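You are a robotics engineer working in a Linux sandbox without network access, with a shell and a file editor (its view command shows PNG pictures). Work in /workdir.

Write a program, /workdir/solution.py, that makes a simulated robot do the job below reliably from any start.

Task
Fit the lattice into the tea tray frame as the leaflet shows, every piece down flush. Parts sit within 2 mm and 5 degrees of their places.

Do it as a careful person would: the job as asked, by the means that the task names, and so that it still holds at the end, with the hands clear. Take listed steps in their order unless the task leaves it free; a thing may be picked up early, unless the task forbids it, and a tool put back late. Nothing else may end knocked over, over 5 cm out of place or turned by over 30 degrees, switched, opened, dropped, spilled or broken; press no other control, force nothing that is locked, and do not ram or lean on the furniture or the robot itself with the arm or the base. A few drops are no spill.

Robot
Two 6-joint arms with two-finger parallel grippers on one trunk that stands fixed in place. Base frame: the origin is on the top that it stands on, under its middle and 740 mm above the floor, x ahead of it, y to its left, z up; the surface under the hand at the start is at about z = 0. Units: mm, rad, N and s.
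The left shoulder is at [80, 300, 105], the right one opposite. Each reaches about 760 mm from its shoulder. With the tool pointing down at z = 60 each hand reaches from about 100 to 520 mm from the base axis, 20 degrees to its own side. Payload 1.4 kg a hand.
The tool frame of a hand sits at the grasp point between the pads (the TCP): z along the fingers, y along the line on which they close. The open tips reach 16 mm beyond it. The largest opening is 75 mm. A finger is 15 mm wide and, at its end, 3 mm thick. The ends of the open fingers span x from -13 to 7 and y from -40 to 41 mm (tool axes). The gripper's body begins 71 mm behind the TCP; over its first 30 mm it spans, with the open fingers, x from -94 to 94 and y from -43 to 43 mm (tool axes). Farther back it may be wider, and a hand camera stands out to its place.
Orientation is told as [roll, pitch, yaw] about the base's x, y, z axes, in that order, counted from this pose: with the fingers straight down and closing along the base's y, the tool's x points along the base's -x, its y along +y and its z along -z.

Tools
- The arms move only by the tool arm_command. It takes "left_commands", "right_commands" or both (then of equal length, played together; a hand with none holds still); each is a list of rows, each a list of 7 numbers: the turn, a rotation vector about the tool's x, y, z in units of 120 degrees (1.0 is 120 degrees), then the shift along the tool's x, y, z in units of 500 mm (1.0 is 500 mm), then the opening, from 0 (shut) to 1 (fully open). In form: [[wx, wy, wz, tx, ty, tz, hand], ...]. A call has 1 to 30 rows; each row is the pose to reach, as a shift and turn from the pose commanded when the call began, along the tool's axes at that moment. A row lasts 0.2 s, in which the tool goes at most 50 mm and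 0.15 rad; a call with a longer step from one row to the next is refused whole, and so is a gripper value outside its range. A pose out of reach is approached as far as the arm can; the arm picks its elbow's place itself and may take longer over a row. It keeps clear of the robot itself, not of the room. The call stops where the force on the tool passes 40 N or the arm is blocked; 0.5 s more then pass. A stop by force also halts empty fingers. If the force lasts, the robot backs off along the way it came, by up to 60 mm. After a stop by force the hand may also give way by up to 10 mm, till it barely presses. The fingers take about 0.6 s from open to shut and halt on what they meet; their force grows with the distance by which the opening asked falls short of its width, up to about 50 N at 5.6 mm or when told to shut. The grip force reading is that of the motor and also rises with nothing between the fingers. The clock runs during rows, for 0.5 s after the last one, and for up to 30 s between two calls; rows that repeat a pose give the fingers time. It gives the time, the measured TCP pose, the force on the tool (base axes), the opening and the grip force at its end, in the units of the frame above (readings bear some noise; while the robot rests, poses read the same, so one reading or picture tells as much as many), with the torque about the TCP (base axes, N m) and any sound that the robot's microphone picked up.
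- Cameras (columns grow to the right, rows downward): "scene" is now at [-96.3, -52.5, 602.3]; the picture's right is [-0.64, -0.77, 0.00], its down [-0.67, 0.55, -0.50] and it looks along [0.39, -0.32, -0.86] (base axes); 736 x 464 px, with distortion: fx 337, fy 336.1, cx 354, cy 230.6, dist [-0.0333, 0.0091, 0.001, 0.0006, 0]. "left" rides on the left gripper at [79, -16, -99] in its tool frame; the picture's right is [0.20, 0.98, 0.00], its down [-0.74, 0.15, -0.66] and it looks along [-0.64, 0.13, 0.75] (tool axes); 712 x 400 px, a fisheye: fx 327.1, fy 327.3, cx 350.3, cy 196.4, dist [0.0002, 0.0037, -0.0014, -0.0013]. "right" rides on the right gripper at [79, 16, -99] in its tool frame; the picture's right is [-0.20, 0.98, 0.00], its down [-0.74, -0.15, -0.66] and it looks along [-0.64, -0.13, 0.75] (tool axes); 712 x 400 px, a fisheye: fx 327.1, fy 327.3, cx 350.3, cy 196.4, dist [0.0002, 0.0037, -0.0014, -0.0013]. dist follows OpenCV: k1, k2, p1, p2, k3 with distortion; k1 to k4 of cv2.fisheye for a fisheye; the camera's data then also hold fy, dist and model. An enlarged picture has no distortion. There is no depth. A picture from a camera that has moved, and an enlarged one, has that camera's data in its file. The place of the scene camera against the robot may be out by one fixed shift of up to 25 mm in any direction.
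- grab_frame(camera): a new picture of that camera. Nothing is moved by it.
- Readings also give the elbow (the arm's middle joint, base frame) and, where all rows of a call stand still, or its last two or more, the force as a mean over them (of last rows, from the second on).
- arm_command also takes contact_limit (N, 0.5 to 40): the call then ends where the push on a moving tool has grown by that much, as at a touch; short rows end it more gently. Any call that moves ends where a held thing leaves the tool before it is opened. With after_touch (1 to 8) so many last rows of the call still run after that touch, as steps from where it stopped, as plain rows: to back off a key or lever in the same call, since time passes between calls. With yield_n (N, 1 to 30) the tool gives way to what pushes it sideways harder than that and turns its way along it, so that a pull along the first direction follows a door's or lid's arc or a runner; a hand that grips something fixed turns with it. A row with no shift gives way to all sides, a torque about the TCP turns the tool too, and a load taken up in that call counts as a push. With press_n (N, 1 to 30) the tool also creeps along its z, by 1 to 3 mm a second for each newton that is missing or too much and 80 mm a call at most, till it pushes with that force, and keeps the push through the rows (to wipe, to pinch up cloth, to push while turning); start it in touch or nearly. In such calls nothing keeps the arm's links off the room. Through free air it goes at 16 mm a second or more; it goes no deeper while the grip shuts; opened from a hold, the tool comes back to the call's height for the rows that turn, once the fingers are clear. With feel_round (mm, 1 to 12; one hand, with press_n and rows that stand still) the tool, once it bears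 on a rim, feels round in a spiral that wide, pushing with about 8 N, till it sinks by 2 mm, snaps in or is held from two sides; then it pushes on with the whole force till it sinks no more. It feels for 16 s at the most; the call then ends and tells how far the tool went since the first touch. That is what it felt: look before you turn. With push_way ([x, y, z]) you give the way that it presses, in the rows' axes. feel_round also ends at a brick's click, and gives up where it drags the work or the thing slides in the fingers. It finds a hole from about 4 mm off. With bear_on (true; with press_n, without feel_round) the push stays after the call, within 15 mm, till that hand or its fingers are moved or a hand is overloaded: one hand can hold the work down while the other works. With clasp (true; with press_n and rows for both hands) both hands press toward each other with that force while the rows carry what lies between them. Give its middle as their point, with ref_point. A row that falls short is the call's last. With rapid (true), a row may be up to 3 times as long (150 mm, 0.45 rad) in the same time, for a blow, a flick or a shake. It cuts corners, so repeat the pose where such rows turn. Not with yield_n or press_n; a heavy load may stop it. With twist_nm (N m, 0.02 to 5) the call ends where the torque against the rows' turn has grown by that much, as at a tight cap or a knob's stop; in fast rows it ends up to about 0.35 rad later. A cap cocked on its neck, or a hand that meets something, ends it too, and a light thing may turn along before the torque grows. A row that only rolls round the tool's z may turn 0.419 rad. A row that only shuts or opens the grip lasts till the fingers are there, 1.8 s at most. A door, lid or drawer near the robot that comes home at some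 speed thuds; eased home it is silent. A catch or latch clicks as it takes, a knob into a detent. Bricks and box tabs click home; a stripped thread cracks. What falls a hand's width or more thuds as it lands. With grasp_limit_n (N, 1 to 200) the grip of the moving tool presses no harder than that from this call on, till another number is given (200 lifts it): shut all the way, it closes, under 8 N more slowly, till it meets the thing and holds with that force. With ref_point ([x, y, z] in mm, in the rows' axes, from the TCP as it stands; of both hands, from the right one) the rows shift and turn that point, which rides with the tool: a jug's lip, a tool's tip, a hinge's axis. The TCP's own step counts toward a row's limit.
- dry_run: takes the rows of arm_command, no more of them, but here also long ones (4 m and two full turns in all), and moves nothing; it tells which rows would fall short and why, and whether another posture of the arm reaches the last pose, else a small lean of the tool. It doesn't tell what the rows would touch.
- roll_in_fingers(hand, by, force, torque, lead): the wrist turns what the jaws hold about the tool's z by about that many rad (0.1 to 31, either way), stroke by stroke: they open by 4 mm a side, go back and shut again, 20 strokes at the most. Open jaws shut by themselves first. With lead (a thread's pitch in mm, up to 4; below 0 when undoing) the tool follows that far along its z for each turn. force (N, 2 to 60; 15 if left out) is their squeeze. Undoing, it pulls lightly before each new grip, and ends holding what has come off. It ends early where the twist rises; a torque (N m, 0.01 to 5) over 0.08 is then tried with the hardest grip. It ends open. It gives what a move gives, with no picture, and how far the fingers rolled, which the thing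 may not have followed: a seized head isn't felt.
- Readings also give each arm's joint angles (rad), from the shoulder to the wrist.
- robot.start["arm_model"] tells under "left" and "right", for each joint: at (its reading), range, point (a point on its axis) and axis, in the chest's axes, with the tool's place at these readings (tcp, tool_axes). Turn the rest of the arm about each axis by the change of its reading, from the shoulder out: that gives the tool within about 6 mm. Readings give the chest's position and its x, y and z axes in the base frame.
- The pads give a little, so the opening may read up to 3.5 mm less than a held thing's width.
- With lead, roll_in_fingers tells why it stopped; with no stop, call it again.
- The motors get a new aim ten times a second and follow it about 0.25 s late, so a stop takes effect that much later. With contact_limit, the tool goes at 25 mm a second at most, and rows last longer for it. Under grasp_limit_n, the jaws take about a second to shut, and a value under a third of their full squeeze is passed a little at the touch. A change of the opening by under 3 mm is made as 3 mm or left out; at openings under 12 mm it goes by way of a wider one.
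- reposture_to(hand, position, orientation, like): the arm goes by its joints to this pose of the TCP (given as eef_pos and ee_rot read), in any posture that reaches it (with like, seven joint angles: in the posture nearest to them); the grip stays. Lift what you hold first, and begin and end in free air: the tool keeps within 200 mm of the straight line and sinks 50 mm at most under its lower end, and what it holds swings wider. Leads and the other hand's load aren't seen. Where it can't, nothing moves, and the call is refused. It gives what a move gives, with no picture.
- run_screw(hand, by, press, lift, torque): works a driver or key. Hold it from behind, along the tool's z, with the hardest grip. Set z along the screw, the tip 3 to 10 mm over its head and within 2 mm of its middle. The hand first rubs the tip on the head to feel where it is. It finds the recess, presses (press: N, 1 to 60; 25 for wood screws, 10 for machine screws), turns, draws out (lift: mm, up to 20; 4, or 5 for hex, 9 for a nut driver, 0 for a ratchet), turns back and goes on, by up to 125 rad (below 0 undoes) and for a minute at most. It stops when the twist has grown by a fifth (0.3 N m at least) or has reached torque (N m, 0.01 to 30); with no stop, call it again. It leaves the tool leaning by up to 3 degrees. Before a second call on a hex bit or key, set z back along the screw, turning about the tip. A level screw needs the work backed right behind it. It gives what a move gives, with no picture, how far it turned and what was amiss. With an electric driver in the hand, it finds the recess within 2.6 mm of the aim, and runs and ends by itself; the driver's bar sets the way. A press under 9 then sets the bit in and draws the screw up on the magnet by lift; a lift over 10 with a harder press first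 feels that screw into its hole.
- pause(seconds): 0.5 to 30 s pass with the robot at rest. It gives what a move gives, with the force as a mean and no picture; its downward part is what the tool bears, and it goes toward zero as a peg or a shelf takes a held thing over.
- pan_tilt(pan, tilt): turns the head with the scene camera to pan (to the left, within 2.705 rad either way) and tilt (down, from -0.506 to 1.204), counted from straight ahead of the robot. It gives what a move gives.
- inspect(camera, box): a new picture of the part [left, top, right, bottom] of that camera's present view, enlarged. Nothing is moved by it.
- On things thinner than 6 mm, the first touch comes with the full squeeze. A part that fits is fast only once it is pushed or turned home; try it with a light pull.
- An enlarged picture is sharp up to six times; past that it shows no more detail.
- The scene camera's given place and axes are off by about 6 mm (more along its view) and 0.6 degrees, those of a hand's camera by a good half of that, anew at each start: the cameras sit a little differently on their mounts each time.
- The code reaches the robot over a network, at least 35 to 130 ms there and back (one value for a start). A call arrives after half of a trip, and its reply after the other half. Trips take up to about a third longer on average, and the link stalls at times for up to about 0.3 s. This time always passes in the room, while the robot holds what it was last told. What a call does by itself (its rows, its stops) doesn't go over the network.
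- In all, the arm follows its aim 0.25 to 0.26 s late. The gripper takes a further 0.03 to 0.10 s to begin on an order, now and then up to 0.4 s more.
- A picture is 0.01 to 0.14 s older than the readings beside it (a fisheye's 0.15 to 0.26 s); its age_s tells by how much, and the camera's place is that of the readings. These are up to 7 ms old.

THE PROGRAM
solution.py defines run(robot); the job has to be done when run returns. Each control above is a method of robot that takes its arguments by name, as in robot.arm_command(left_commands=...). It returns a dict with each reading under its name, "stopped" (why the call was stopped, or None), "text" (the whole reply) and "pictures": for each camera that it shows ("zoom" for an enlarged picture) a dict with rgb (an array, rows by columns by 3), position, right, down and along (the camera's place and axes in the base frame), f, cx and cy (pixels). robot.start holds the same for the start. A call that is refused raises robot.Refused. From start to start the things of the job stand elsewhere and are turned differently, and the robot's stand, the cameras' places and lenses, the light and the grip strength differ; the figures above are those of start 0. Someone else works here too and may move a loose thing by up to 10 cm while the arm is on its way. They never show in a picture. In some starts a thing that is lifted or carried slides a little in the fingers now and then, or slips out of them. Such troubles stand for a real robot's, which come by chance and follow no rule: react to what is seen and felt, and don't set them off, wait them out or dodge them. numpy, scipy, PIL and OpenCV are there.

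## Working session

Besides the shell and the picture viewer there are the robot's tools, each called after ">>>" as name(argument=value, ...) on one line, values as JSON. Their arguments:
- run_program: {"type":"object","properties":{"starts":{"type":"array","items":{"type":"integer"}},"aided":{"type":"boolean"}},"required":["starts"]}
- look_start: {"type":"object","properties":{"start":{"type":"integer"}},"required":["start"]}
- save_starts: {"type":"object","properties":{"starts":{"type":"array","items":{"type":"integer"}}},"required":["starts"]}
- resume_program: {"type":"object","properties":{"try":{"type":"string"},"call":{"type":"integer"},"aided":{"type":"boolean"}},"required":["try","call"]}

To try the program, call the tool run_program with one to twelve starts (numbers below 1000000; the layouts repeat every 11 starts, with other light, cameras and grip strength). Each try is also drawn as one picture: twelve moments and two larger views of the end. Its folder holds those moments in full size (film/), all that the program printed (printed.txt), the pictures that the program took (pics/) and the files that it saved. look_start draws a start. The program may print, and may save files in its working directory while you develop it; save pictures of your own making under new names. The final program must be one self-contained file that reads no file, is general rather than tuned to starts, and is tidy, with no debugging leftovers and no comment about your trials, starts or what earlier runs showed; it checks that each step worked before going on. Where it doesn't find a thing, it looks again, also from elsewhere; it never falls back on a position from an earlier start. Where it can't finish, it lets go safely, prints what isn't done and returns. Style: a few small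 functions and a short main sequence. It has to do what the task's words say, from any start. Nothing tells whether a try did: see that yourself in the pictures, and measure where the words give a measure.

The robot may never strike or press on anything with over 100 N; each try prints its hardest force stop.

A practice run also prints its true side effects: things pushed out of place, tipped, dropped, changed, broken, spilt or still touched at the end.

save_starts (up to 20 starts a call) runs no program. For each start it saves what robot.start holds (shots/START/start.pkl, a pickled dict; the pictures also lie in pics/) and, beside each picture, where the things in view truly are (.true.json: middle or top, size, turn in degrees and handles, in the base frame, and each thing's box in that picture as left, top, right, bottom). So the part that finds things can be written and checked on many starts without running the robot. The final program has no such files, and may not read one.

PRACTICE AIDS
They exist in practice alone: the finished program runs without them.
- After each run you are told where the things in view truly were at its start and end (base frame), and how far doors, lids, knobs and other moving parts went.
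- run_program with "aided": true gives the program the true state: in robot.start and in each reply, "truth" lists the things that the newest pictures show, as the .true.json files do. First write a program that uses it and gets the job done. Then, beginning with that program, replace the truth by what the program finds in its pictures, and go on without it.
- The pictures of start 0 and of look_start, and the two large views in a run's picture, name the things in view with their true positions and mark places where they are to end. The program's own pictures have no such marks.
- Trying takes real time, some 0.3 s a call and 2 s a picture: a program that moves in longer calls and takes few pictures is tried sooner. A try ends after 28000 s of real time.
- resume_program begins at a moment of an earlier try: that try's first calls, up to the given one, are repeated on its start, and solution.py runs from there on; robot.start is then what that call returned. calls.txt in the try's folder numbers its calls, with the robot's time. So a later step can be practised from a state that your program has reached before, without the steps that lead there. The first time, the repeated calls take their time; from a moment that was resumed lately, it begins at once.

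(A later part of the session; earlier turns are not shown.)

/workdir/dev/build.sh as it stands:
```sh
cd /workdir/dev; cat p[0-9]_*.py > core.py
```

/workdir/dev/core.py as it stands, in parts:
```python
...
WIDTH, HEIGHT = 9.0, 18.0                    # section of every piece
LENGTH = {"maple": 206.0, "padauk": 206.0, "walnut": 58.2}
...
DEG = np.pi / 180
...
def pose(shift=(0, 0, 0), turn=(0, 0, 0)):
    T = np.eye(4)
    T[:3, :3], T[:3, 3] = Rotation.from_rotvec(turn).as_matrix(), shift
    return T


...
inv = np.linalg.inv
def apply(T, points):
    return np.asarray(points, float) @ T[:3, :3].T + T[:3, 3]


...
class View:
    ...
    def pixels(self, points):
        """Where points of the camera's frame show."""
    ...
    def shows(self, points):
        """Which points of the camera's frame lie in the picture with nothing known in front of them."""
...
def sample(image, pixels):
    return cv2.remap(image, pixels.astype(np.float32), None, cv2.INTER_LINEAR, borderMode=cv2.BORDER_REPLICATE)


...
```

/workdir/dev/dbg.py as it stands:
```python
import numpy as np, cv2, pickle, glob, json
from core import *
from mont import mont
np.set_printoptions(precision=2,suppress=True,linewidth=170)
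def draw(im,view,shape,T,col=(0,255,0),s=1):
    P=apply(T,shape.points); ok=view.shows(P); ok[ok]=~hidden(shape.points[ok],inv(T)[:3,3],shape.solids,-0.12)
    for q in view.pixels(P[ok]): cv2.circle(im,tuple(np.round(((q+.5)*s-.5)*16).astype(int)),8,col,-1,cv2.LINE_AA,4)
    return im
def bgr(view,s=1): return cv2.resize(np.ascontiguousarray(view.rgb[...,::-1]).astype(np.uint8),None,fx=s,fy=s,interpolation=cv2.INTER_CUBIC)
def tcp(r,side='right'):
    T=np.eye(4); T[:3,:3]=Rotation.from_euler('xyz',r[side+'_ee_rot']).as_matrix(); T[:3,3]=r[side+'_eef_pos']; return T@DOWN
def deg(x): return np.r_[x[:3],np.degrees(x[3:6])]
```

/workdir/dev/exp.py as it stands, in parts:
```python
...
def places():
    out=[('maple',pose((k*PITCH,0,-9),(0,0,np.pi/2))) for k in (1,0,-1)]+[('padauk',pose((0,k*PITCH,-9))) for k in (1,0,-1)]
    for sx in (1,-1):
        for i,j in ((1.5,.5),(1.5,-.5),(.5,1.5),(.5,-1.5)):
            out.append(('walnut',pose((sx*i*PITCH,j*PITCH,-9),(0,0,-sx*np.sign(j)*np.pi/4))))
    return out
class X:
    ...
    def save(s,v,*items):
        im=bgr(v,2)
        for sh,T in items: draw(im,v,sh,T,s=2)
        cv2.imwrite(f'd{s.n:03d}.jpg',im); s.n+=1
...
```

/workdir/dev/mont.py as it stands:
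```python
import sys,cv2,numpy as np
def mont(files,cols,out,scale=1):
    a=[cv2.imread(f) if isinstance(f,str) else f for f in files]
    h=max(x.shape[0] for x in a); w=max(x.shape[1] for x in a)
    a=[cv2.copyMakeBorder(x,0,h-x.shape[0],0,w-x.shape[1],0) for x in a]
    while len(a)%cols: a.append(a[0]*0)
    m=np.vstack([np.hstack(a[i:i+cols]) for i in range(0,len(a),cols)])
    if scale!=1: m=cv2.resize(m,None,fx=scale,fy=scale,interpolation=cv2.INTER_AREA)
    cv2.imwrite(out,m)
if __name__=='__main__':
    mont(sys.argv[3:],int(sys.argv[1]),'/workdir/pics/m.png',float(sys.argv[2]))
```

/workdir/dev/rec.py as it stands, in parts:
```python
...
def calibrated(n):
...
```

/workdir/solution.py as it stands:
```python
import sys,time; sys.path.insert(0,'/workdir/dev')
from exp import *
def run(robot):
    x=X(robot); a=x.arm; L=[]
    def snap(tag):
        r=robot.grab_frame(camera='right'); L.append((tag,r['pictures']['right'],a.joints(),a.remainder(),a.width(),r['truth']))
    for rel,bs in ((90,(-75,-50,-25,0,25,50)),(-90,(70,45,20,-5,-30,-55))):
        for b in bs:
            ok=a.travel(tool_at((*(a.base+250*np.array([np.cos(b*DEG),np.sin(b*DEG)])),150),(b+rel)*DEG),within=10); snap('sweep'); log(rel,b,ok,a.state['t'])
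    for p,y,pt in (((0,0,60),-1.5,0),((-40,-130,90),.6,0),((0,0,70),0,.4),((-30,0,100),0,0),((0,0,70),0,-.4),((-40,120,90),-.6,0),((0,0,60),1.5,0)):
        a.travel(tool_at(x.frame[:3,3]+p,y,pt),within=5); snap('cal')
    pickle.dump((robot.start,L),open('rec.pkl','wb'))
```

View /workdir/start0/pics/000_scene.png

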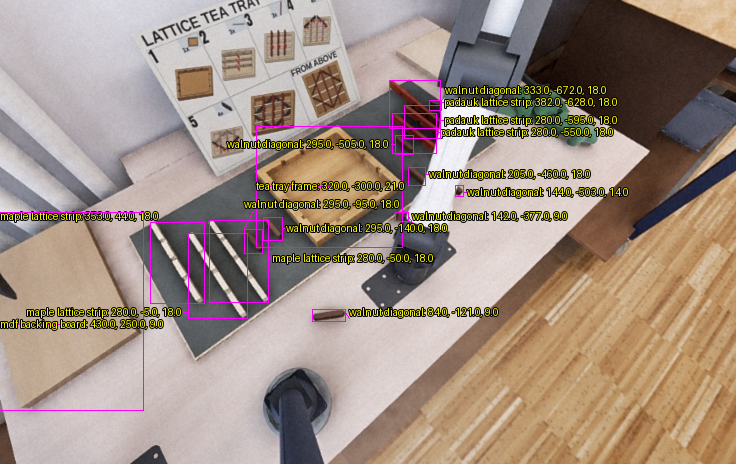

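```bash
cd /workdir && ls runs/016_start21/pics | head -30; ls runs/016_start21/film; python dev/mont.py 3 0.8 $(ls runs/016_start21/pics/*right.png | sed -n 2,13p); cat runs/015_start4/solution.py; ls shots shots/* | head -60
```

```text
000_left.json
000_left.png
000_right.json
000_right.png
000_scene.json
000_scene.png
002_right.json
002_right.png
005_right.json
005_right.png
007_right.json
007_right.png
009_right.json
009_right.png
012_right.json
012_right.png
014_right.json
014_right.png
018_right.json
018_right.png
020_right.json
020_right.png
023_right.json
023_right.png
025_right.json
025_right.png
027_right.json
027_right.png
030_right.json
030_right.png
00_0s.png
01_5s.png
02_10s.png
03_15s.png
04_22s.png
05_27s.png
06_27s.png
07_33s.png
08_38s.png
09_44s.png
10_49s.png
11_49s.png
import sys,time; sys.path.insert(0,'/workdir/dev')
from exp import *
import exp
def truth(a):
    for t in a.state.get('truth',[]):
        if t['name'].startswith('maple') and abs(t['centre'][1]+300)<100: return t
def attempt(s,place,err):
    a=s.arm; P=place@pose((err[0],err[1],0),(0,0,err[2]*DEG))
    a.travel(s.target(P,32),within=4); s.measure(place)
    a.settle(s.target(P,26),0,1,stride=3); a.settle(s.target(P,21),0,1,stride=3)
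    a.aim=a.told(); a.lead(s.target(P,16),stride=2); e=s.now(place)
    a.grip(12.5)
    T=s.frame@P@inv(s.held); T[2,3]=s.frame[2,3]+TIP+2.5
    a.lead(T,stride=3)
    a.lead(*[T@pose((0,y,0)) for y in (4.5,-4.5,5.5,-5.5,0)],stride=2)
    a.opening=22; a.lead(lifted(T,25))
    r=s.robot.grab_frame(camera='right'); t=[t for t in r['truth'] if t['name'].startswith('maple') and abs(t['centre'][1]+300)<100][0]
    fr=[t for t in r['truth'] if t['name'].startswith('tea')][0]
    ok=t['centre'][2]<24
    LOG('yaw',int(heading(place)/DEG),err,'at',deg(e)[[0,1,2,5]],'OK' if ok else 'FAIL',t['centre'],t['yaw'],t['tilt'],fr['centre'][:2])
    if ok: return s.frame@place
    y=t['yaw']*DEG; y+=np.pi*(np.cos(y-heading(place))<0)
    return s.frame@inv(pose(fr['centre'][:2]+[32]))@pose(t['centre'],(0,0,y))
LOG=exp.log
def run(robot):
    x=X(robot); t0=time.time(); x.calibrate(); exp.log=lambda *a:0; x.save=lambda *a:0
    T=x.off@pose((280,-50,18))
    E=[(0,0,0),(0,1.2,0),(0,-1.2,0),(0,0,.6),(.9,.7,0),(-.9,-.7,0),(0,1,-.6),(0,0,0)]
    for k in (0,4):
        for e in E:
            x.pick('maple',T); x.arm.lead(lifted(x.arm.hand(),30),stride=8); T=attempt(x,places()[k][1],e)
shots:
0
1
10
2
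3
4
5
6
7
8
9

shots/0:
pics
start.pkl

shots/1:
pics
start.pkl

shots/10:
pics
start.pkl

shots/2:
pics
start.pkl

shots/3:
pics
start.pkl

shots/4:
pics
start.pkl

shots/5:
pics
start.pkl

shots/6:
pics
start.pkl

shots/7:
pics
start.pkl

shots/8:
pics
start.pkl

shots/9:
pics
start.pkl
```

View /workdir/pics/m.png

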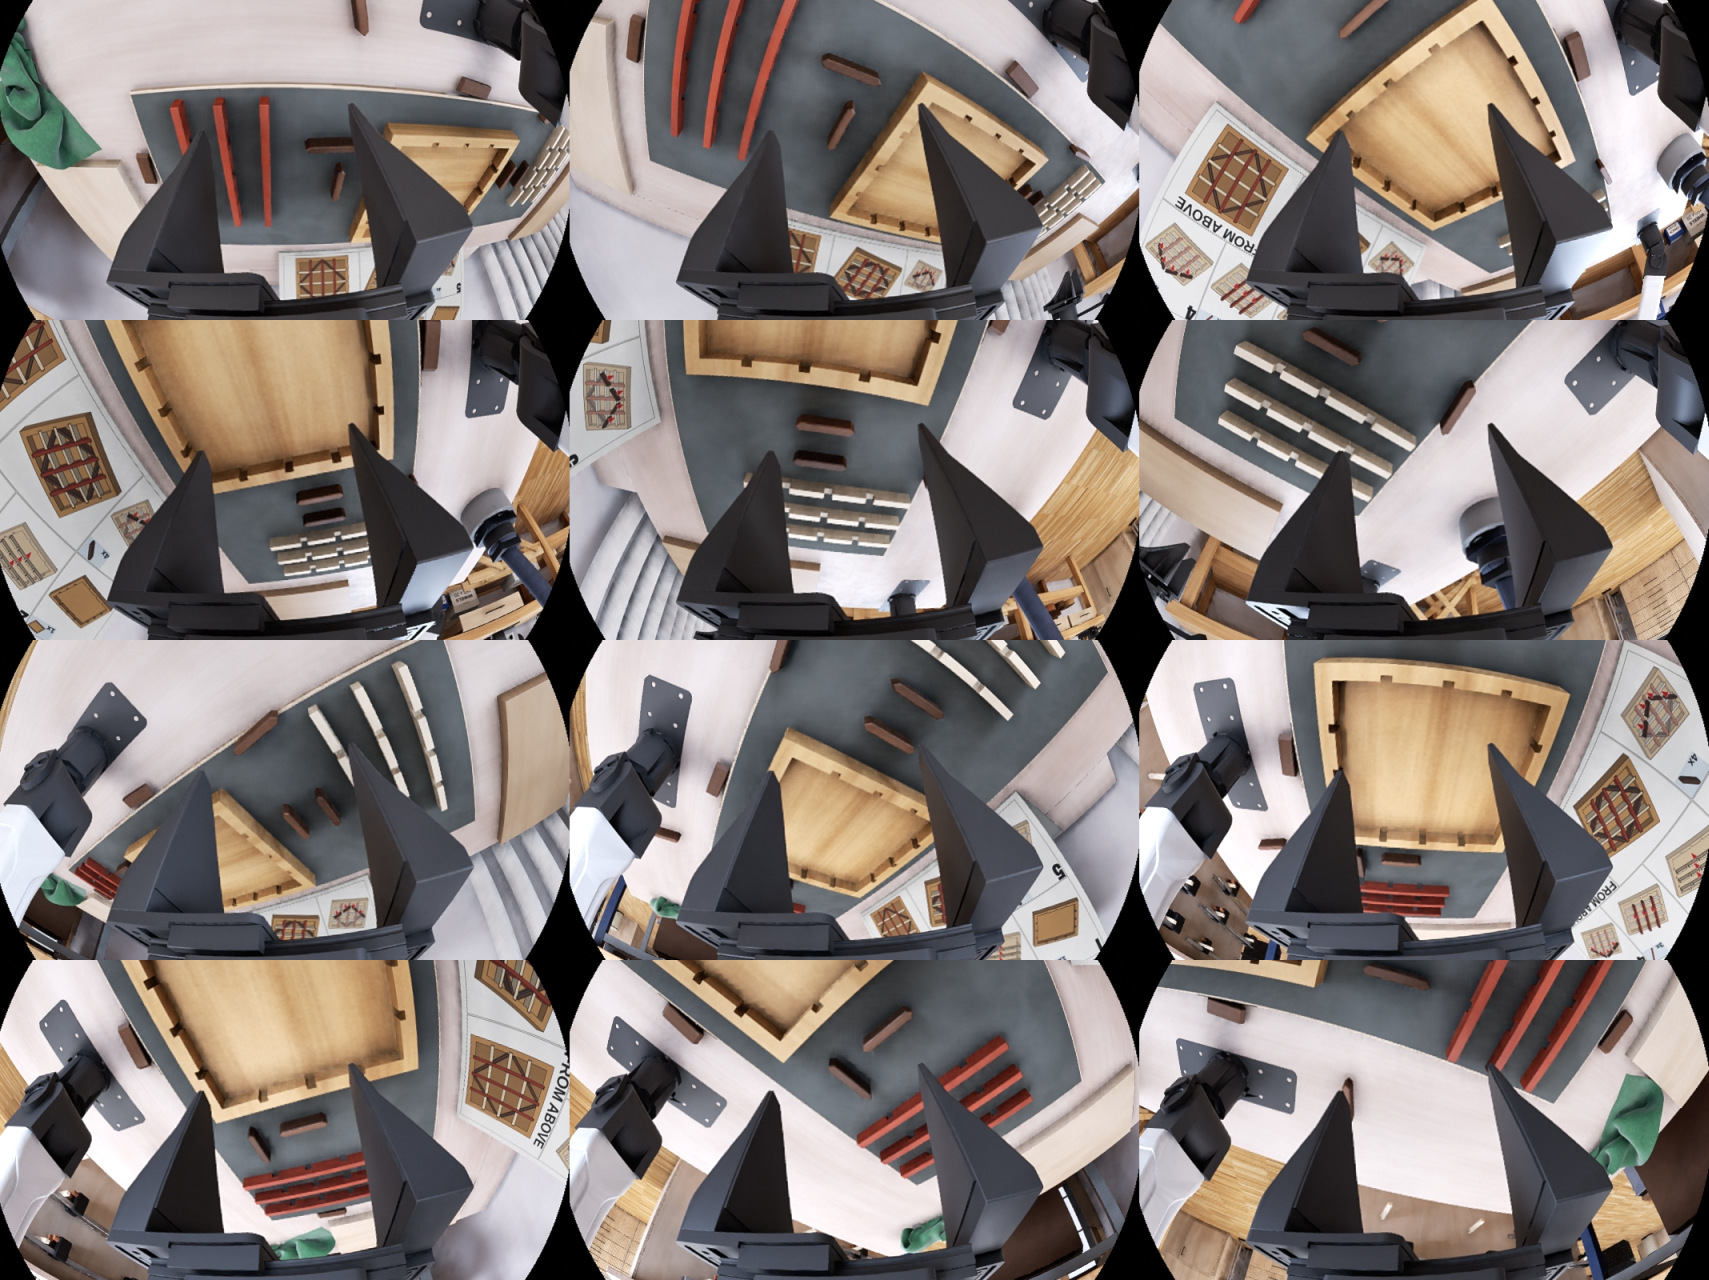

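```bash
cd /workdir && cat > dev/p4_find.py <<'EOF'


# ---------------------------------------------------------------- finding things by their colours

# Each surface's colour in the shade and in full light, as logs of (lightness, red / green, green / blue),
# and the scatter of the two ratios about the line between them.
COLOURS = {"board": ((3.00, -0.08, -0.06), (4.85, -0.02, 0.01), (0.040, 0.030)),
           "table": ((4.60, 0.14, 0.04), (5.55, -0.01, 0.01), (0.050, 0.026)),
           "frame": ((3.64, 0.50, 0.59), (5.41, 0.12, 0.25), (0.045, 0.040)),
           "maple": ((4.32, 0.16, 0.16), (5.53, 0.05, 0.05), (0.025, 0.022)),
           "padauk": ((3.58, 0.92, 0.26), (4.95, 0.58, 0.17), (0.070, 0.055)),
           "walnut": ((2.91, 0.44, 0.22), (5.17, 0.18, 0.11), (0.056, 0.050))}
CELL = 2.0                                   # of the maps of the table


def likeness(colours):
    """How well colours go with each of the surfaces."""
    out = []
    for dark, bright, scatter in (np.float32(d) if False else map(np.float32, d) for d in COLOURS.values()):
        span = bright - dark
        f = np.clip((colours[..., :1] - dark[0]) / span[0], 0, 1)
        miss = (colours - dark - f * span) / np.r_[0.12, scatter].astype(np.float32)
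        out.append((1 + (miss * miss).sum(-1) / 6) ** -4 / (scatter.prod() * span[0]))
    return np.stack(out, -1)


def paint(view):
    """Gives a view each pixel's share of each surface, with none where the gripper or the lens's rim is."""
    logs = np.log(cv2.GaussianBlur(view.rgb, (0, 0), 0.8) + 12)
    colours = np.dstack([logs.mean(2), logs[..., 0] - logs[..., 1], logs[..., 1] - logs[..., 2]])
    grid = np.stack(np.meshgrid(*[np.arange(2, n, 4) for n in view.rgb.shape[1::-1]]), -1)
    rays = view.rays(grid.reshape(-1, 2))
    free = view.shows(rays * 400).reshape(grid.shape[:2])
    steep = (rays @ view.camera[2, :3] < -0.7).reshape(free.shape)
    some = colours[2::4, 2::4][free & steep][::5]
    casts = np.float32([(0, u, v) for u in np.arange(-0.1, 0.11, 0.02) for v in np.arange(-0.1, 0.11, 0.02)])
    cast = max(casts, key=lambda c: np.log(likeness(some - c).sum(-1) + 0.3).sum() - len(some) * 20 * (c @ c))
    like = likeness(colours - cast)
    free = cv2.erode(cv2.resize(free.astype(np.uint8), view.rgb.shape[1::-1]), np.ones((5, 5)))
    view.surfaces = like / like.sum(-1, keepdims=True) * free[..., None]
    view.cast = cast
    return view


def weights(**by_surface):
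    return np.float32([by_surface.get(name, by_surface.get("rest", 0)) for name in COLOURS])


def plan_of(views, grid, height):
    """Each surface's share among the views that look at the grid's points at this height."""
    points, total = np.dstack([grid, np.full(grid.shape[:2], height)]), 0
    for view in views:
        own = apply(inv(view.camera), points)
        nearness = (250 / np.linalg.norm(own, axis=-1)) ** 3
        total = total + sample(view.surfaces, view.pixels(own)) * nearness[..., None].astype(np.float32)
    return total / (total.sum(-1, keepdims=True) + 0.15)


def match_bars(image, length, width, yaws):
    """For each cell of a map, the best contrast of a bar of this size with what lies round it, and the bar's yaw."""
    reach = np.arange(-int(np.hypot(length, width) / 2 / CELL) - 10, int(np.hypot(length, width) / 2 / CELL) + 11) * CELL
    x, y = np.meshgrid(reach, reach)
    found = []
    for yaw in yaws:
        beyond = np.maximum(abs(x * np.cos(yaw) + y * np.sin(yaw)) - length / 2, abs(y * np.cos(yaw) - x * np.sin(yaw)) - width / 2)
        bar, ring_ = beyond < 0, (beyond > 7) & (beyond < 15)
        found.append(cv2.filter2D(image, -1, bar / bar.sum() - ring_ / ring_.sum(), borderType=cv2.BORDER_CONSTANT))
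    return np.max(found, 0), np.asarray(yaws)[np.argmax(found, 0)]


def box_faces(half, spacing):
    """Points spread over a box's faces, and the outward area that each of them stands for."""
    points, areas = [], []
    for axis in range(3):
        long, short = sorted({0, 1, 2} - {axis}, key=lambda k: -half[k])
        area = 4 * half[long] * half[short]
        k = np.arange(int(area / spacing ** 2) + 4)
        for side in (-1, 1):
            face = np.full((len(k), 3), float(side))
            face[:, long], face[:, short] = (2 * k + 1) / len(k) - 1, 2 * ((k * 0.618034 + 0.31) % 1) - 1
            points.append(face * half)
            areas.append(np.tile(np.eye(3)[axis] * side * area / len(k), (len(k), 1)))
    return np.vstack(points), np.vstack(areas)


HALF = {kind: np.array([LENGTH[kind] - 4 * (kind == "walnut"), WIDTH, HEIGHT]) / 2 for kind in LENGTH}


def outline_scores(views, images, kind, poses):
    """For each of a piece's poses: the sum of the images over its outline in the views, in units of solid angle."""
    points, areas = box_faces(HALF[kind], 4.5 if kind == "walnut" else 6.0)
    total = 0
    for view, image in zip(views, images):
        own = (inv(view.camera) @ poses).astype(np.float32)
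        turn = own[:, :3, :3].transpose(0, 2, 1)
        at = points.astype(np.float32) @ turn + own[:, None, :3, 3]
        angle = np.maximum(-(at * (areas.astype(np.float32) @ turn)).sum(-1), 0) / (at * at).sum(-1) ** 1.5
        total = total + (sample(image, view.pixels(at)) * angle).sum(1)
    return total


def fit_outline(views, kind, guess, sigmas, rounds=9):
    """The pose near the guess at which a piece covers the most of its own colour, and how much of it is that colour."""
    seen = [v.surfaces.sum(-1) for v in views]
    sight = [outline_scores([v], [s], kind, guess[None])[0] for v, s in zip(views, seen)]
    best = np.argsort(sight)[::-1][:7]
    views, seen = [views[k] for k in best], [seen[k] for k in best]
    evidence = [v.surfaces @ weights(**{kind: 1}, board=-1, table=-1, rest=-0.4) for v in views]
    rng, middle, sigmas = np.random.default_rng(0), np.zeros(6), np.array(sigmas) * [1, 1, 1, DEG, DEG, DEG]
    root = np.diag(sigmas)
    for _ in range(rounds):
        tries = middle + rng.normal(size=(160, 6)) @ root.T
        poses = np.tile(np.eye(4), (len(tries), 1, 1))
        poses[:, :3, 3], poses[:, :3, :3] = tries[:, :3], Rotation.from_euler("xyz", tries[:, 3:]).as_matrix()
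        order = np.argsort(-outline_scores(views, evidence, kind, guess @ poses))[:24]
        middle = tries[order].mean(0)
        root = np.linalg.cholesky(np.cov(tries[order].T) + 0.2 * root @ root.T)
    T = guess @ pose(middle[:3], Rotation.from_euler("xyz", middle[3:]).as_rotvec())
    score = outline_scores(views, evidence, kind, T[None])[0]
    return T, score, score / (outline_scores(views, seen, kind, T[None])[0] + 1e-3)
EOF
python - <<'EOF'
import re
p='/workdir/dev/p4_find.py'; s=open(p).read()
s=s.replace("""    for dark, bright, scatter in (np.float32(d) if False else map(np.float32, d) for d in COLOURS.values()):
""","""    for line in COLOURS.values():
        dark, bright, scatter = map(np.float32, line)
""")
open(p,'w').write(s)
EOF
sh dev/build.sh; cat > dev/t20.py <<'EOF'
from rec import *
import sys,time
PAL=np.array([(60,60,60),(220,220,255),(0,200,255),(0,255,0),(0,0,255),(255,0,0)],np.float32)
ims=[]
for n in map(int,sys.argv[1:]):
    a,V,T,frame=calibrated(n); t=time.time()
    for v in V[:12]: paint(v)
    print(n,time.time()-t,np.array([v.cast[1:] for v in V[:12]]).T)
    grid=np.stack(np.meshgrid(np.arange(0,520,CELL),np.arange(-780,160,CELL)),-1)
    t=time.time(); P=plan_of(V[:12],grid,9); print(time.time()-t)
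    ims.append((P@PAL).astype(np.uint8))
    if n==int(sys.argv[1]): mont([(v.surfaces@PAL).astype(np.uint8) for v in V[:12]],3,'../pics/m2.png',.6)
mont(ims,6,'../pics/m.png')
EOF
cd dev && python t20.py 21 11 12 13 14 15 16 17 18 19 20
```

```text
21 2.087764024734497 [[-0.02  0.    0.    0.    0.   -0.02 -0.02 -0.02  0.    0.   -0.02 -0.02]
 [-0.06 -0.04 -0.04 -0.04 -0.04 -0.04 -0.06 -0.04 -0.04 -0.04 -0.06 -0.06]]
0.1531829833984375
11 1.9798002243041992 [[ 0.    0.    0.    0.    0.    0.    0.    0.    0.    0.    0.    0.  ]
 [-0.08 -0.06 -0.06 -0.06 -0.06 -0.06 -0.06 -0.06 -0.04 -0.04 -0.06 -0.06]]
0.15914106369018555
12 1.9225809574127197 [[-0.02 -0.02 -0.02 -0.02 -0.02 -0.02 -0.02 -0.02 -0.02 -0.02 -0.02 -0.02]
 [ 0.    0.02  0.02  0.04  0.04  0.04  0.04  0.04  0.02  0.02  0.04  0.02]]
0.1418604850769043
13 1.9920594692230225 [[-0.02 -0.04 -0.02 -0.02 -0.02 -0.04 -0.04 -0.02 -0.02  0.   -0.04 -0.02]
 [-0.08 -0.08 -0.06 -0.06 -0.06 -0.06 -0.08 -0.06 -0.06 -0.04 -0.08 -0.08]]
0.1446845531463623
14 2.0634734630584717 [[ 0.   -0.02 -0.02 -0.02 -0.02 -0.02 -0.02 -0.02 -0.02 -0.02 -0.02  0.  ]
 [-0.04 -0.02 -0.02 -0.02 -0.02 -0.02 -0.04 -0.02 -0.02 -0.02 -0.02 -0.02]]
0.1823437213897705
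15 2.026294469833374 [[-0.02  0.   -0.02  0.   -0.02 -0.02 -0.02 -0.02 -0.02  0.   -0.02 -0.02]
 [-0.08 -0.06 -0.06 -0.06 -0.06 -0.06 -0.08 -0.06 -0.06 -0.06 -0.08 -0.08]]
0.20089387893676758
16 2.0483171939849854 [[ 0.02  0.02  0.02  0.04  0.02  0.02  0.02  0.02  0.02  0.02  0.02  0.02]
 [-0.02 -0.02  0.    0.    0.    0.   -0.02  0.    0.   -0.02 -0.02 -0.02]]
0.16790103912353516
17 1.9075102806091309 [[ 0.    0.02  0.02  0.02  0.    0.    0.    0.    0.    0.    0.    0.02]
 [-0.04  0.    0.    0.    0.    0.   -0.02  0.    0.    0.    0.    0.  ]]
0.12800931930541992
18 1.925826072692871 [[-0.04 -0.04 -0.04 -0.02 -0.04 -0.04 -0.04 -0.04 -0.04 -0.04 -0.04 -0.04]
 [-0.08 -0.08 -0.08 -0.06 -0.08 -0.08 -0.08 -0.08 -0.08 -0.08 -0.08 -0.08]]
0.14545702934265137
19 1.993316650390625 [[0.02 0.02 0.   0.02 0.   0.   0.   0.   0.02 0.   0.   0.  ]
 [0.   0.02 0.02 0.02 0.02 0.   0.   0.   0.02 0.   0.   0.  ]]
0.14483261108398438
20 1.967942476272583 [[-0.04 -0.02 -0.04 -0.04 -0.04 -0.04 -0.04 -0.04 -0.04 -0.04 -0.04 -0.02]
 [-0.04  0.    0.    0.    0.    0.    0.    0.    0.    0.    0.    0.  ]]
0.15320777893066406
```

View /workdir/pics/m.png

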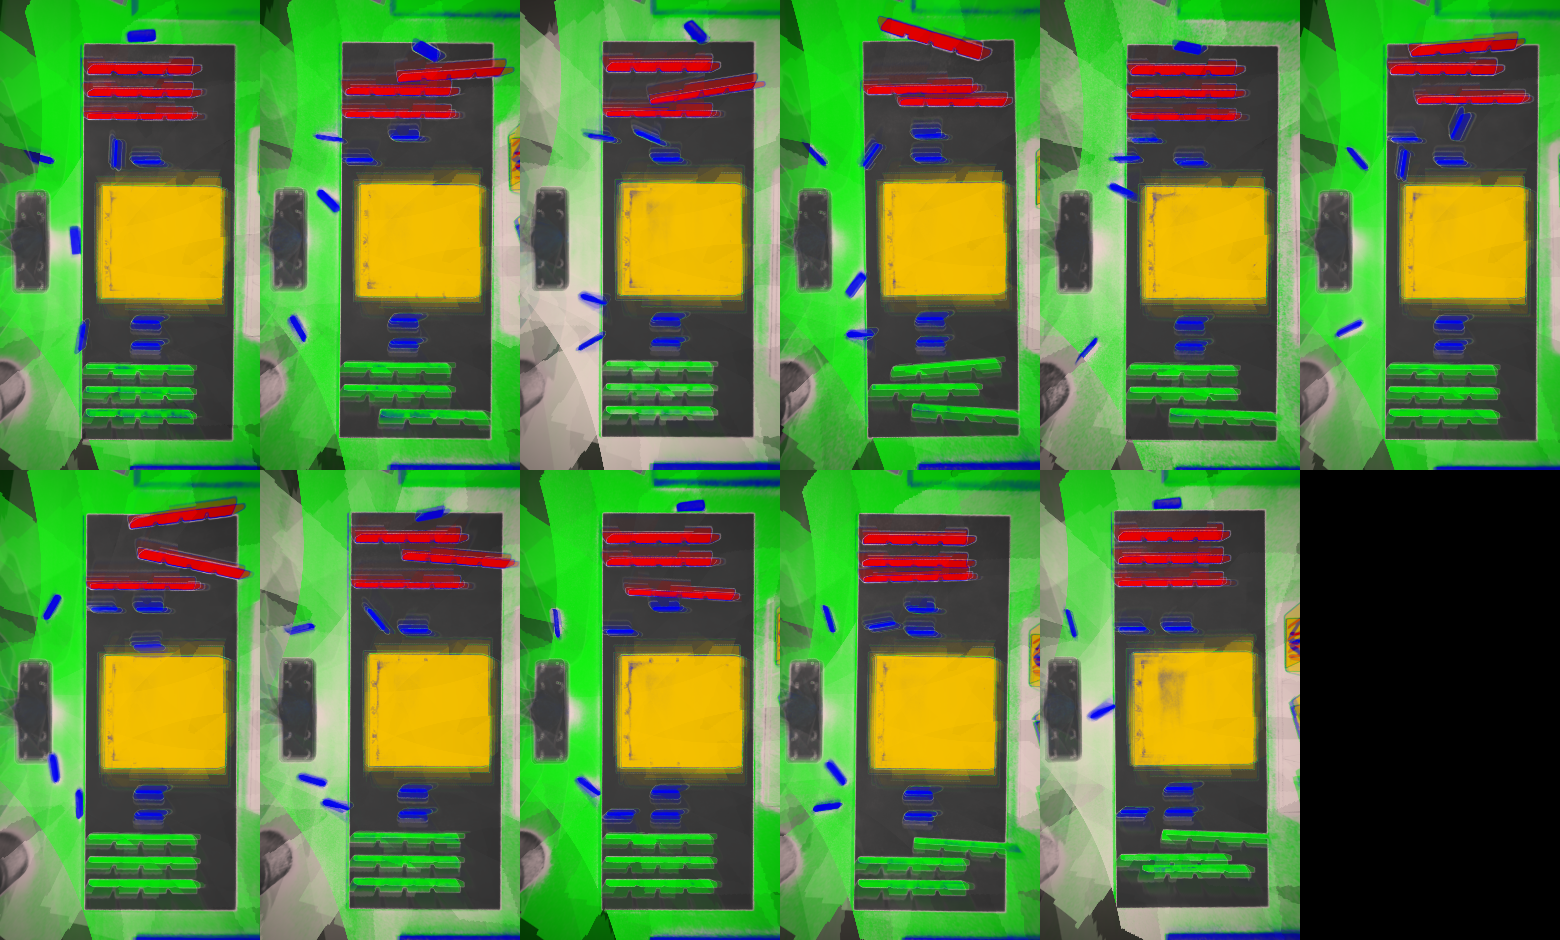

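View /workdir/pics/m2.png

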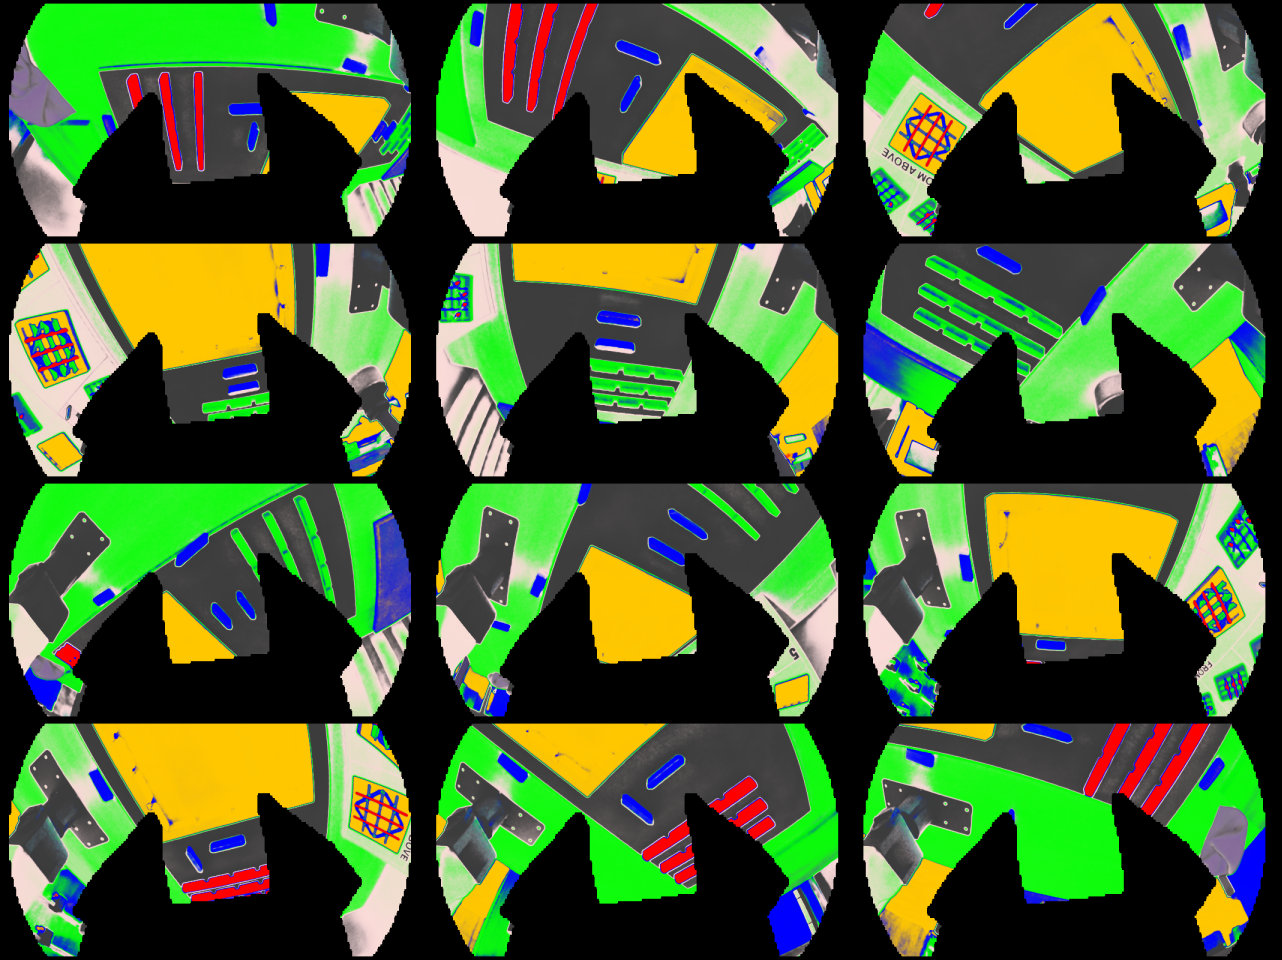

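```bash
cd /workdir/dev && cat > t21.py <<'EOF'
from rec import *
import matplotlib; matplotlib.use('Agg'); import matplotlib.pyplot as plt
rows=[]
for n in range(11,22):
    a,V,T,frame=calibrated(n); off=frame@inv(pose((320,-300,32)))
    for k in (0,4,5,6,7,11):
        v=V[k]; logs=np.log(cv2.GaussianBlur(v.rgb,(0,0),.8)+12); C=np.dstack([logs.mean(2),logs[...,0]-logs[...,1],logs[...,1]-logs[...,2]])
        def get(P):
            P=apply(inv(v.camera)@off,P); P=P[v.shows(P)]
            return np.median(sample(C,v.pixels(P)[None])[0],0) if len(P)>10 else np.full(3,np.nan)
        r=np.random.default_rng(0)
        b=get(np.c_[r.uniform(400,460,300),r.uniform(-680,80,300),np.full(300,9)])
        t=get(np.c_[r.uniform(100,150,300),r.uniform(-750,150,300),np.full(300,0)])
        M=[pose(u['centre'],(0,0,u['yaw']*DEG)) for u in T if u['name'].startswith('maple')]
        xs=np.r_[np.linspace(-95,-62,12),np.linspace(-40,-10,12),np.linspace(10,40,12),np.linspace(62,95,12)]
        top=get(np.vstack([apply(m,np.c_[xs,0*xs,0*xs+9]) for m in M]))
        side=get(np.vstack([apply(m,np.c_[xs,0*xs+4.5*np.sign((inv(off@m)@v.camera)[1,3]),0*xs]) for m in M]))
        rows.append(np.r_[n,k,b,t,top,side])
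R=np.array(rows); np.save('/tmp/R.npy',R)
f,ax=plt.subplots(2,3,figsize=(16,10))
for i,nm in enumerate('luv'):
    for j,(c,l) in enumerate(((5,'table'),(8,'top'),(11,'side'))): ax[0,i].plot(R[:,2+i],R[:,c+i],'.',label=l)
    ax[0,i].set_title(nm+' vs board'); ax[0,i].legend(); ax[0,i].grid()
for j,(c,l) in enumerate(((8,'top'),(11,'side'))):
    ax[1,0].plot(R[:,c+1]-R[:,6],R[:,c+2]-R[:,7],'.',label=l); ax[1,0].grid(True)
for j,(c,l) in enumerate(((5,'table'),(8,'top'),(11,'side'),(2,'board'))):
    ax[1,1].plot(R[:,c],R[:,c+1],'.',label=l); ax[1,2].plot(R[:,c],R[:,c+2],'.',label=l)
ax[1,1].legend(); ax[1,1].grid(); ax[1,2].grid()
plt.tight_layout(); plt.savefig('../pics/m.png',dpi=75)
EOF
python t21.py
```

```text
Traceback (most recent call last):
  File "/workdir/dev/t21.py", line 2, in <module>
    import matplotlib; matplotlib.use('Agg'); import matplotlib.pyplot as plt
    ^^^^^^^^^^^^^^^^^
ModuleNotFoundError: No module named 'matplotlib'
```

View /workdir/pics/m.png

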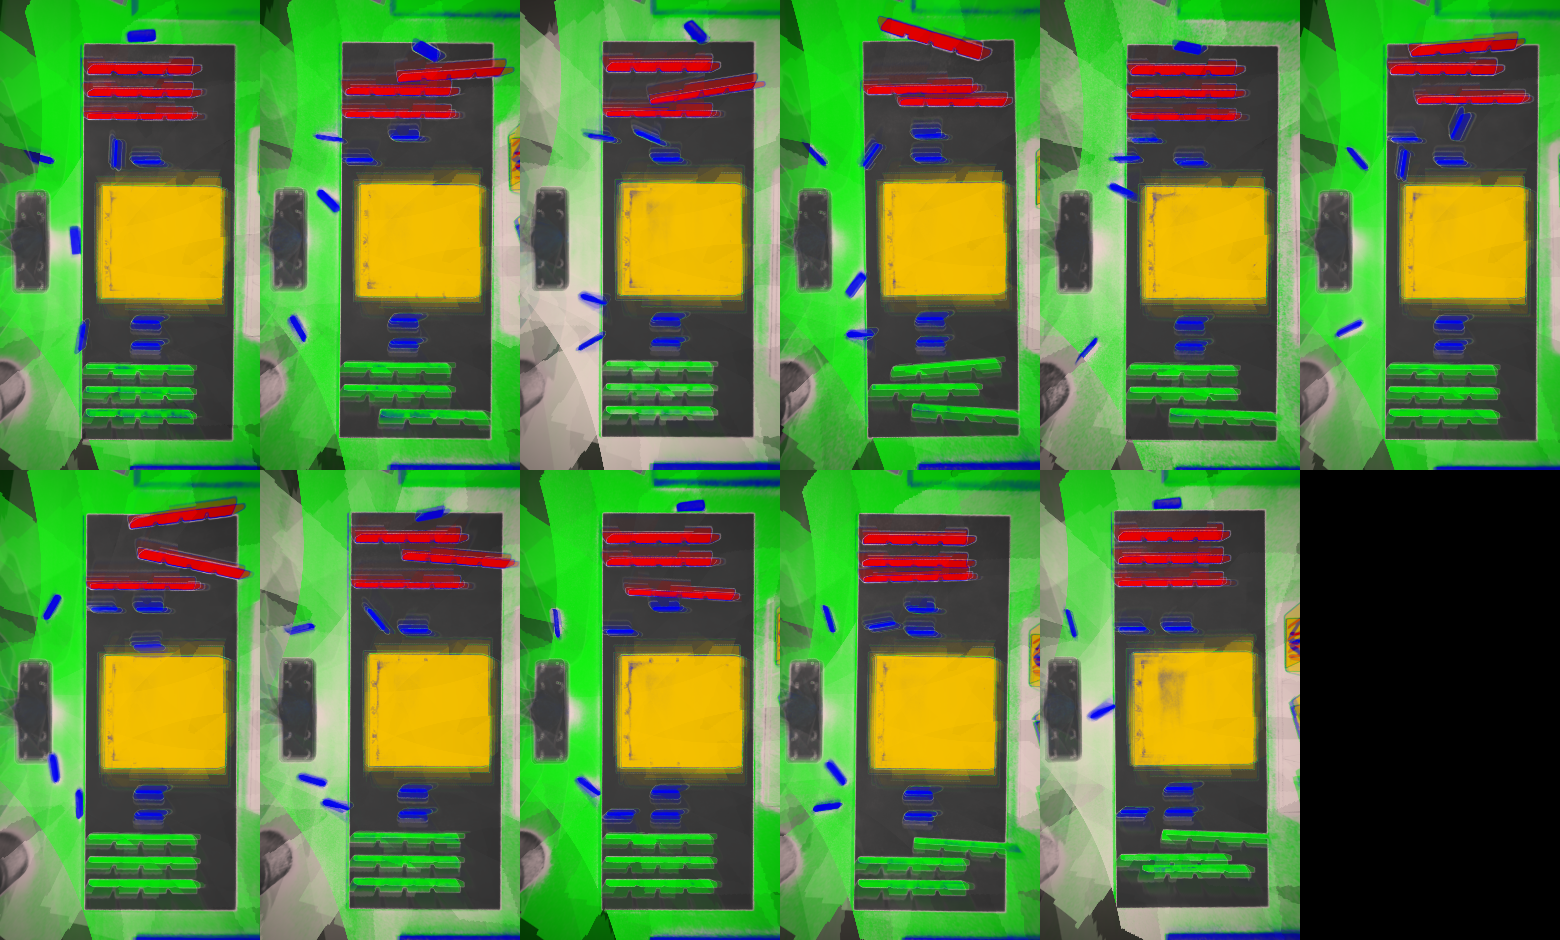

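```bash
cd /workdir/dev && sed -i '/matplotlib/d; /^f,ax/,$d' t21.py && cat >> t21.py <<'EOF'
np.set_printoptions(precision=3)
for n in range(11,22):
    r=R[(R[:,0]==n)&np.isin(R[:,1],(5,6))]; print(n,np.nanmean(r[:,2:],0))
EOF
python t21.py
```

```text
11 [ 4.745  0.083  0.116  5.45   0.047 -0.022  5.489  0.041  0.013  4.722  0.124  0.077]
12 [4.606 0.049 0.204 5.287 0.027 0.042 5.331 0.023 0.08  4.635 0.093 0.172]
13 [ 4.646  0.012  0.036  5.399  0.023 -0.024  5.42   0.022  0.016  4.77   0.07   0.062]
14 [ 4.667 -0.068 -0.022  5.388  0.041 -0.     5.415  0.038  0.042  4.794  0.079  0.098]
15 [ 4.741 -0.056 -0.069  5.399  0.032 -0.025  5.422  0.029  0.012  4.777  0.095  0.068]
16 [ 4.686 -0.017 -0.008  5.376  0.07   0.028  5.406  0.063  0.063  4.657  0.146  0.136]
17 [ 4.681 -0.03  -0.008  5.397  0.049  0.012  5.42   0.047  0.053  4.622  0.111  0.125]
18 [ 4.623 -0.08  -0.081  5.3    0.022 -0.027  5.338  0.022  0.018  4.623  0.071  0.044]
19 [ 4.754 -0.029  0.019  5.438  0.056  0.037  5.481  0.05   0.071  4.702  0.133  0.16 ]
20 [4.667 0.036 0.174 5.365 0.01  0.012 5.378 0.01  0.049 4.489 0.094 0.153]
21 [ 4.706 -0.057 -0.045  5.424  0.033 -0.012  5.461  0.029  0.025  4.85   0.109  0.111]
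```

```bash
cd /workdir && python - <<'EOF'
p='/workdir/dev/p4_find.py'; s=open(p).read()
a=s.index('COLOURS = {'); b=s.index('def weights')
s=s[:a]+'''COLOURS = {"board": ((3.00, -0.07, -0.07), (4.90, -0.04, -0.015), (0.035, 0.028)),
           "table": ((4.70, 0.15, 0.03), (5.55, 0.03, 0.005), (0.035, 0.016)),
           "frame": ((3.64, 0.50, 0.59), (5.41, 0.12, 0.25), (0.045, 0.040)),
           "maple": ((4.25, 0.16, 0.17), (5.55, 0.04, 0.038), (0.030, 0.020)),
           "padauk": ((3.58, 0.92, 0.26), (4.95, 0.58, 0.17), (0.070, 0.055)),
           "walnut": ((2.91, 0.44, 0.22), (5.00, 0.21, 0.12), (0.056, 0.045))}
CELL = 2.0                                   # of the maps of the table


def likeness(colours, cast):
    """How well colours go with each of the surfaces, under a cast that fades in bright places."""
    colours, out = colours - cast * np.clip(3.35 - colours[..., :1] / 2, 0.5, 1), []
    for line in COLOURS.values():
        dark, bright, scatter = map(np.float32, line)
        span = bright - dark
        f = np.clip((colours[..., :1] - dark[0]) / span[0], 0, 1)
        miss = (colours - dark - f * span) / np.float32([0.12, *scatter])
        out.append((1 + (miss * miss).sum(-1) / 6) ** -4 / (scatter.prod() * span[0]))
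    return np.stack(out, -1)


def paint(view):
    """Gives a view each pixel's share of each surface, with none where the gripper or the lens's rim is."""
    logs = np.log(cv2.GaussianBlur(view.rgb, (0, 0), 0.8) + 12)
    colours = np.dstack([logs.mean(2), logs[..., 0] - logs[..., 1], logs[..., 1] - logs[..., 2]])
    grid = np.stack(np.meshgrid(*[np.arange(2, n, 4) for n in view.rgb.shape[1::-1]]), -1)
    rays = view.rays(grid.reshape(-1, 2))
    free = view.shows(rays * 400).reshape(grid.shape[:2])
    steep = (rays @ view.camera[2, :3] < -0.7).reshape(free.shape)
    some, common = colours[2::4, 2::4][free & steep][::7], weights(board=1, table=1, frame=0.5, rest=0.05)
    casts = np.float32([(0, u, v) for u in np.arange(-0.08, 0.09, 0.02) for v in np.arange(-0.1, 0.11, 0.01)])
    cast = max(casts, key=lambda c: np.log(likeness(some, c) @ common + 0.3).sum() - len(some) * 20 * (c @ c))
    like = likeness(colours, cast)
    free = cv2.erode(cv2.resize(free.astype(np.uint8), view.rgb.shape[1::-1]), np.ones((5, 5)))
    view.surfaces = like / like.sum(-1, keepdims=True) * free[..., None]
    view.cast = cast
    return view


'''+s[b:]
open(p,'w').write(s)
EOF
sh dev/build.sh; cd dev && python t20.py 21 11 12 13 14 15 16 17 18 19 20 | head -12
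```

```text
21 2.0930724143981934 [[ 0.    0.    0.    0.    0.    0.    0.    0.    0.    0.    0.    0.  ]
 [-0.02 -0.02 -0.03 -0.03 -0.02 -0.02 -0.02 -0.02 -0.02 -0.03 -0.03 -0.02]]
0.16631484031677246
11 2.1205875873565674 [[ 0.02  0.02  0.02  0.    0.02  0.02  0.02  0.02  0.02  0.02  0.02  0.02]
 [-0.04 -0.04 -0.05 -0.05 -0.04 -0.03 -0.04 -0.03 -0.04 -0.04 -0.04 -0.04]]
0.14386773109436035
12 2.0761473178863525 [[-0.02  0.   -0.02 -0.02 -0.02 -0.02 -0.02 -0.02 -0.02 -0.02 -0.02  0.  ]
 [ 0.05  0.05  0.05  0.05  0.06  0.06  0.05  0.06  0.05  0.05  0.05  0.05]]
0.14840102195739746
13 2.122791051864624 [[-0.02 -0.02 -0.02 -0.02 -0.02 -0.02 -0.02 -0.02 -0.02 -0.02 -0.02 -0.02]
 [-0.04 -0.05 -0.05 -0.05 -0.05 -0.04 -0.04 -0.04 -0.04 -0.05 -0.05 -0.05]]
0.1584303379058838
```

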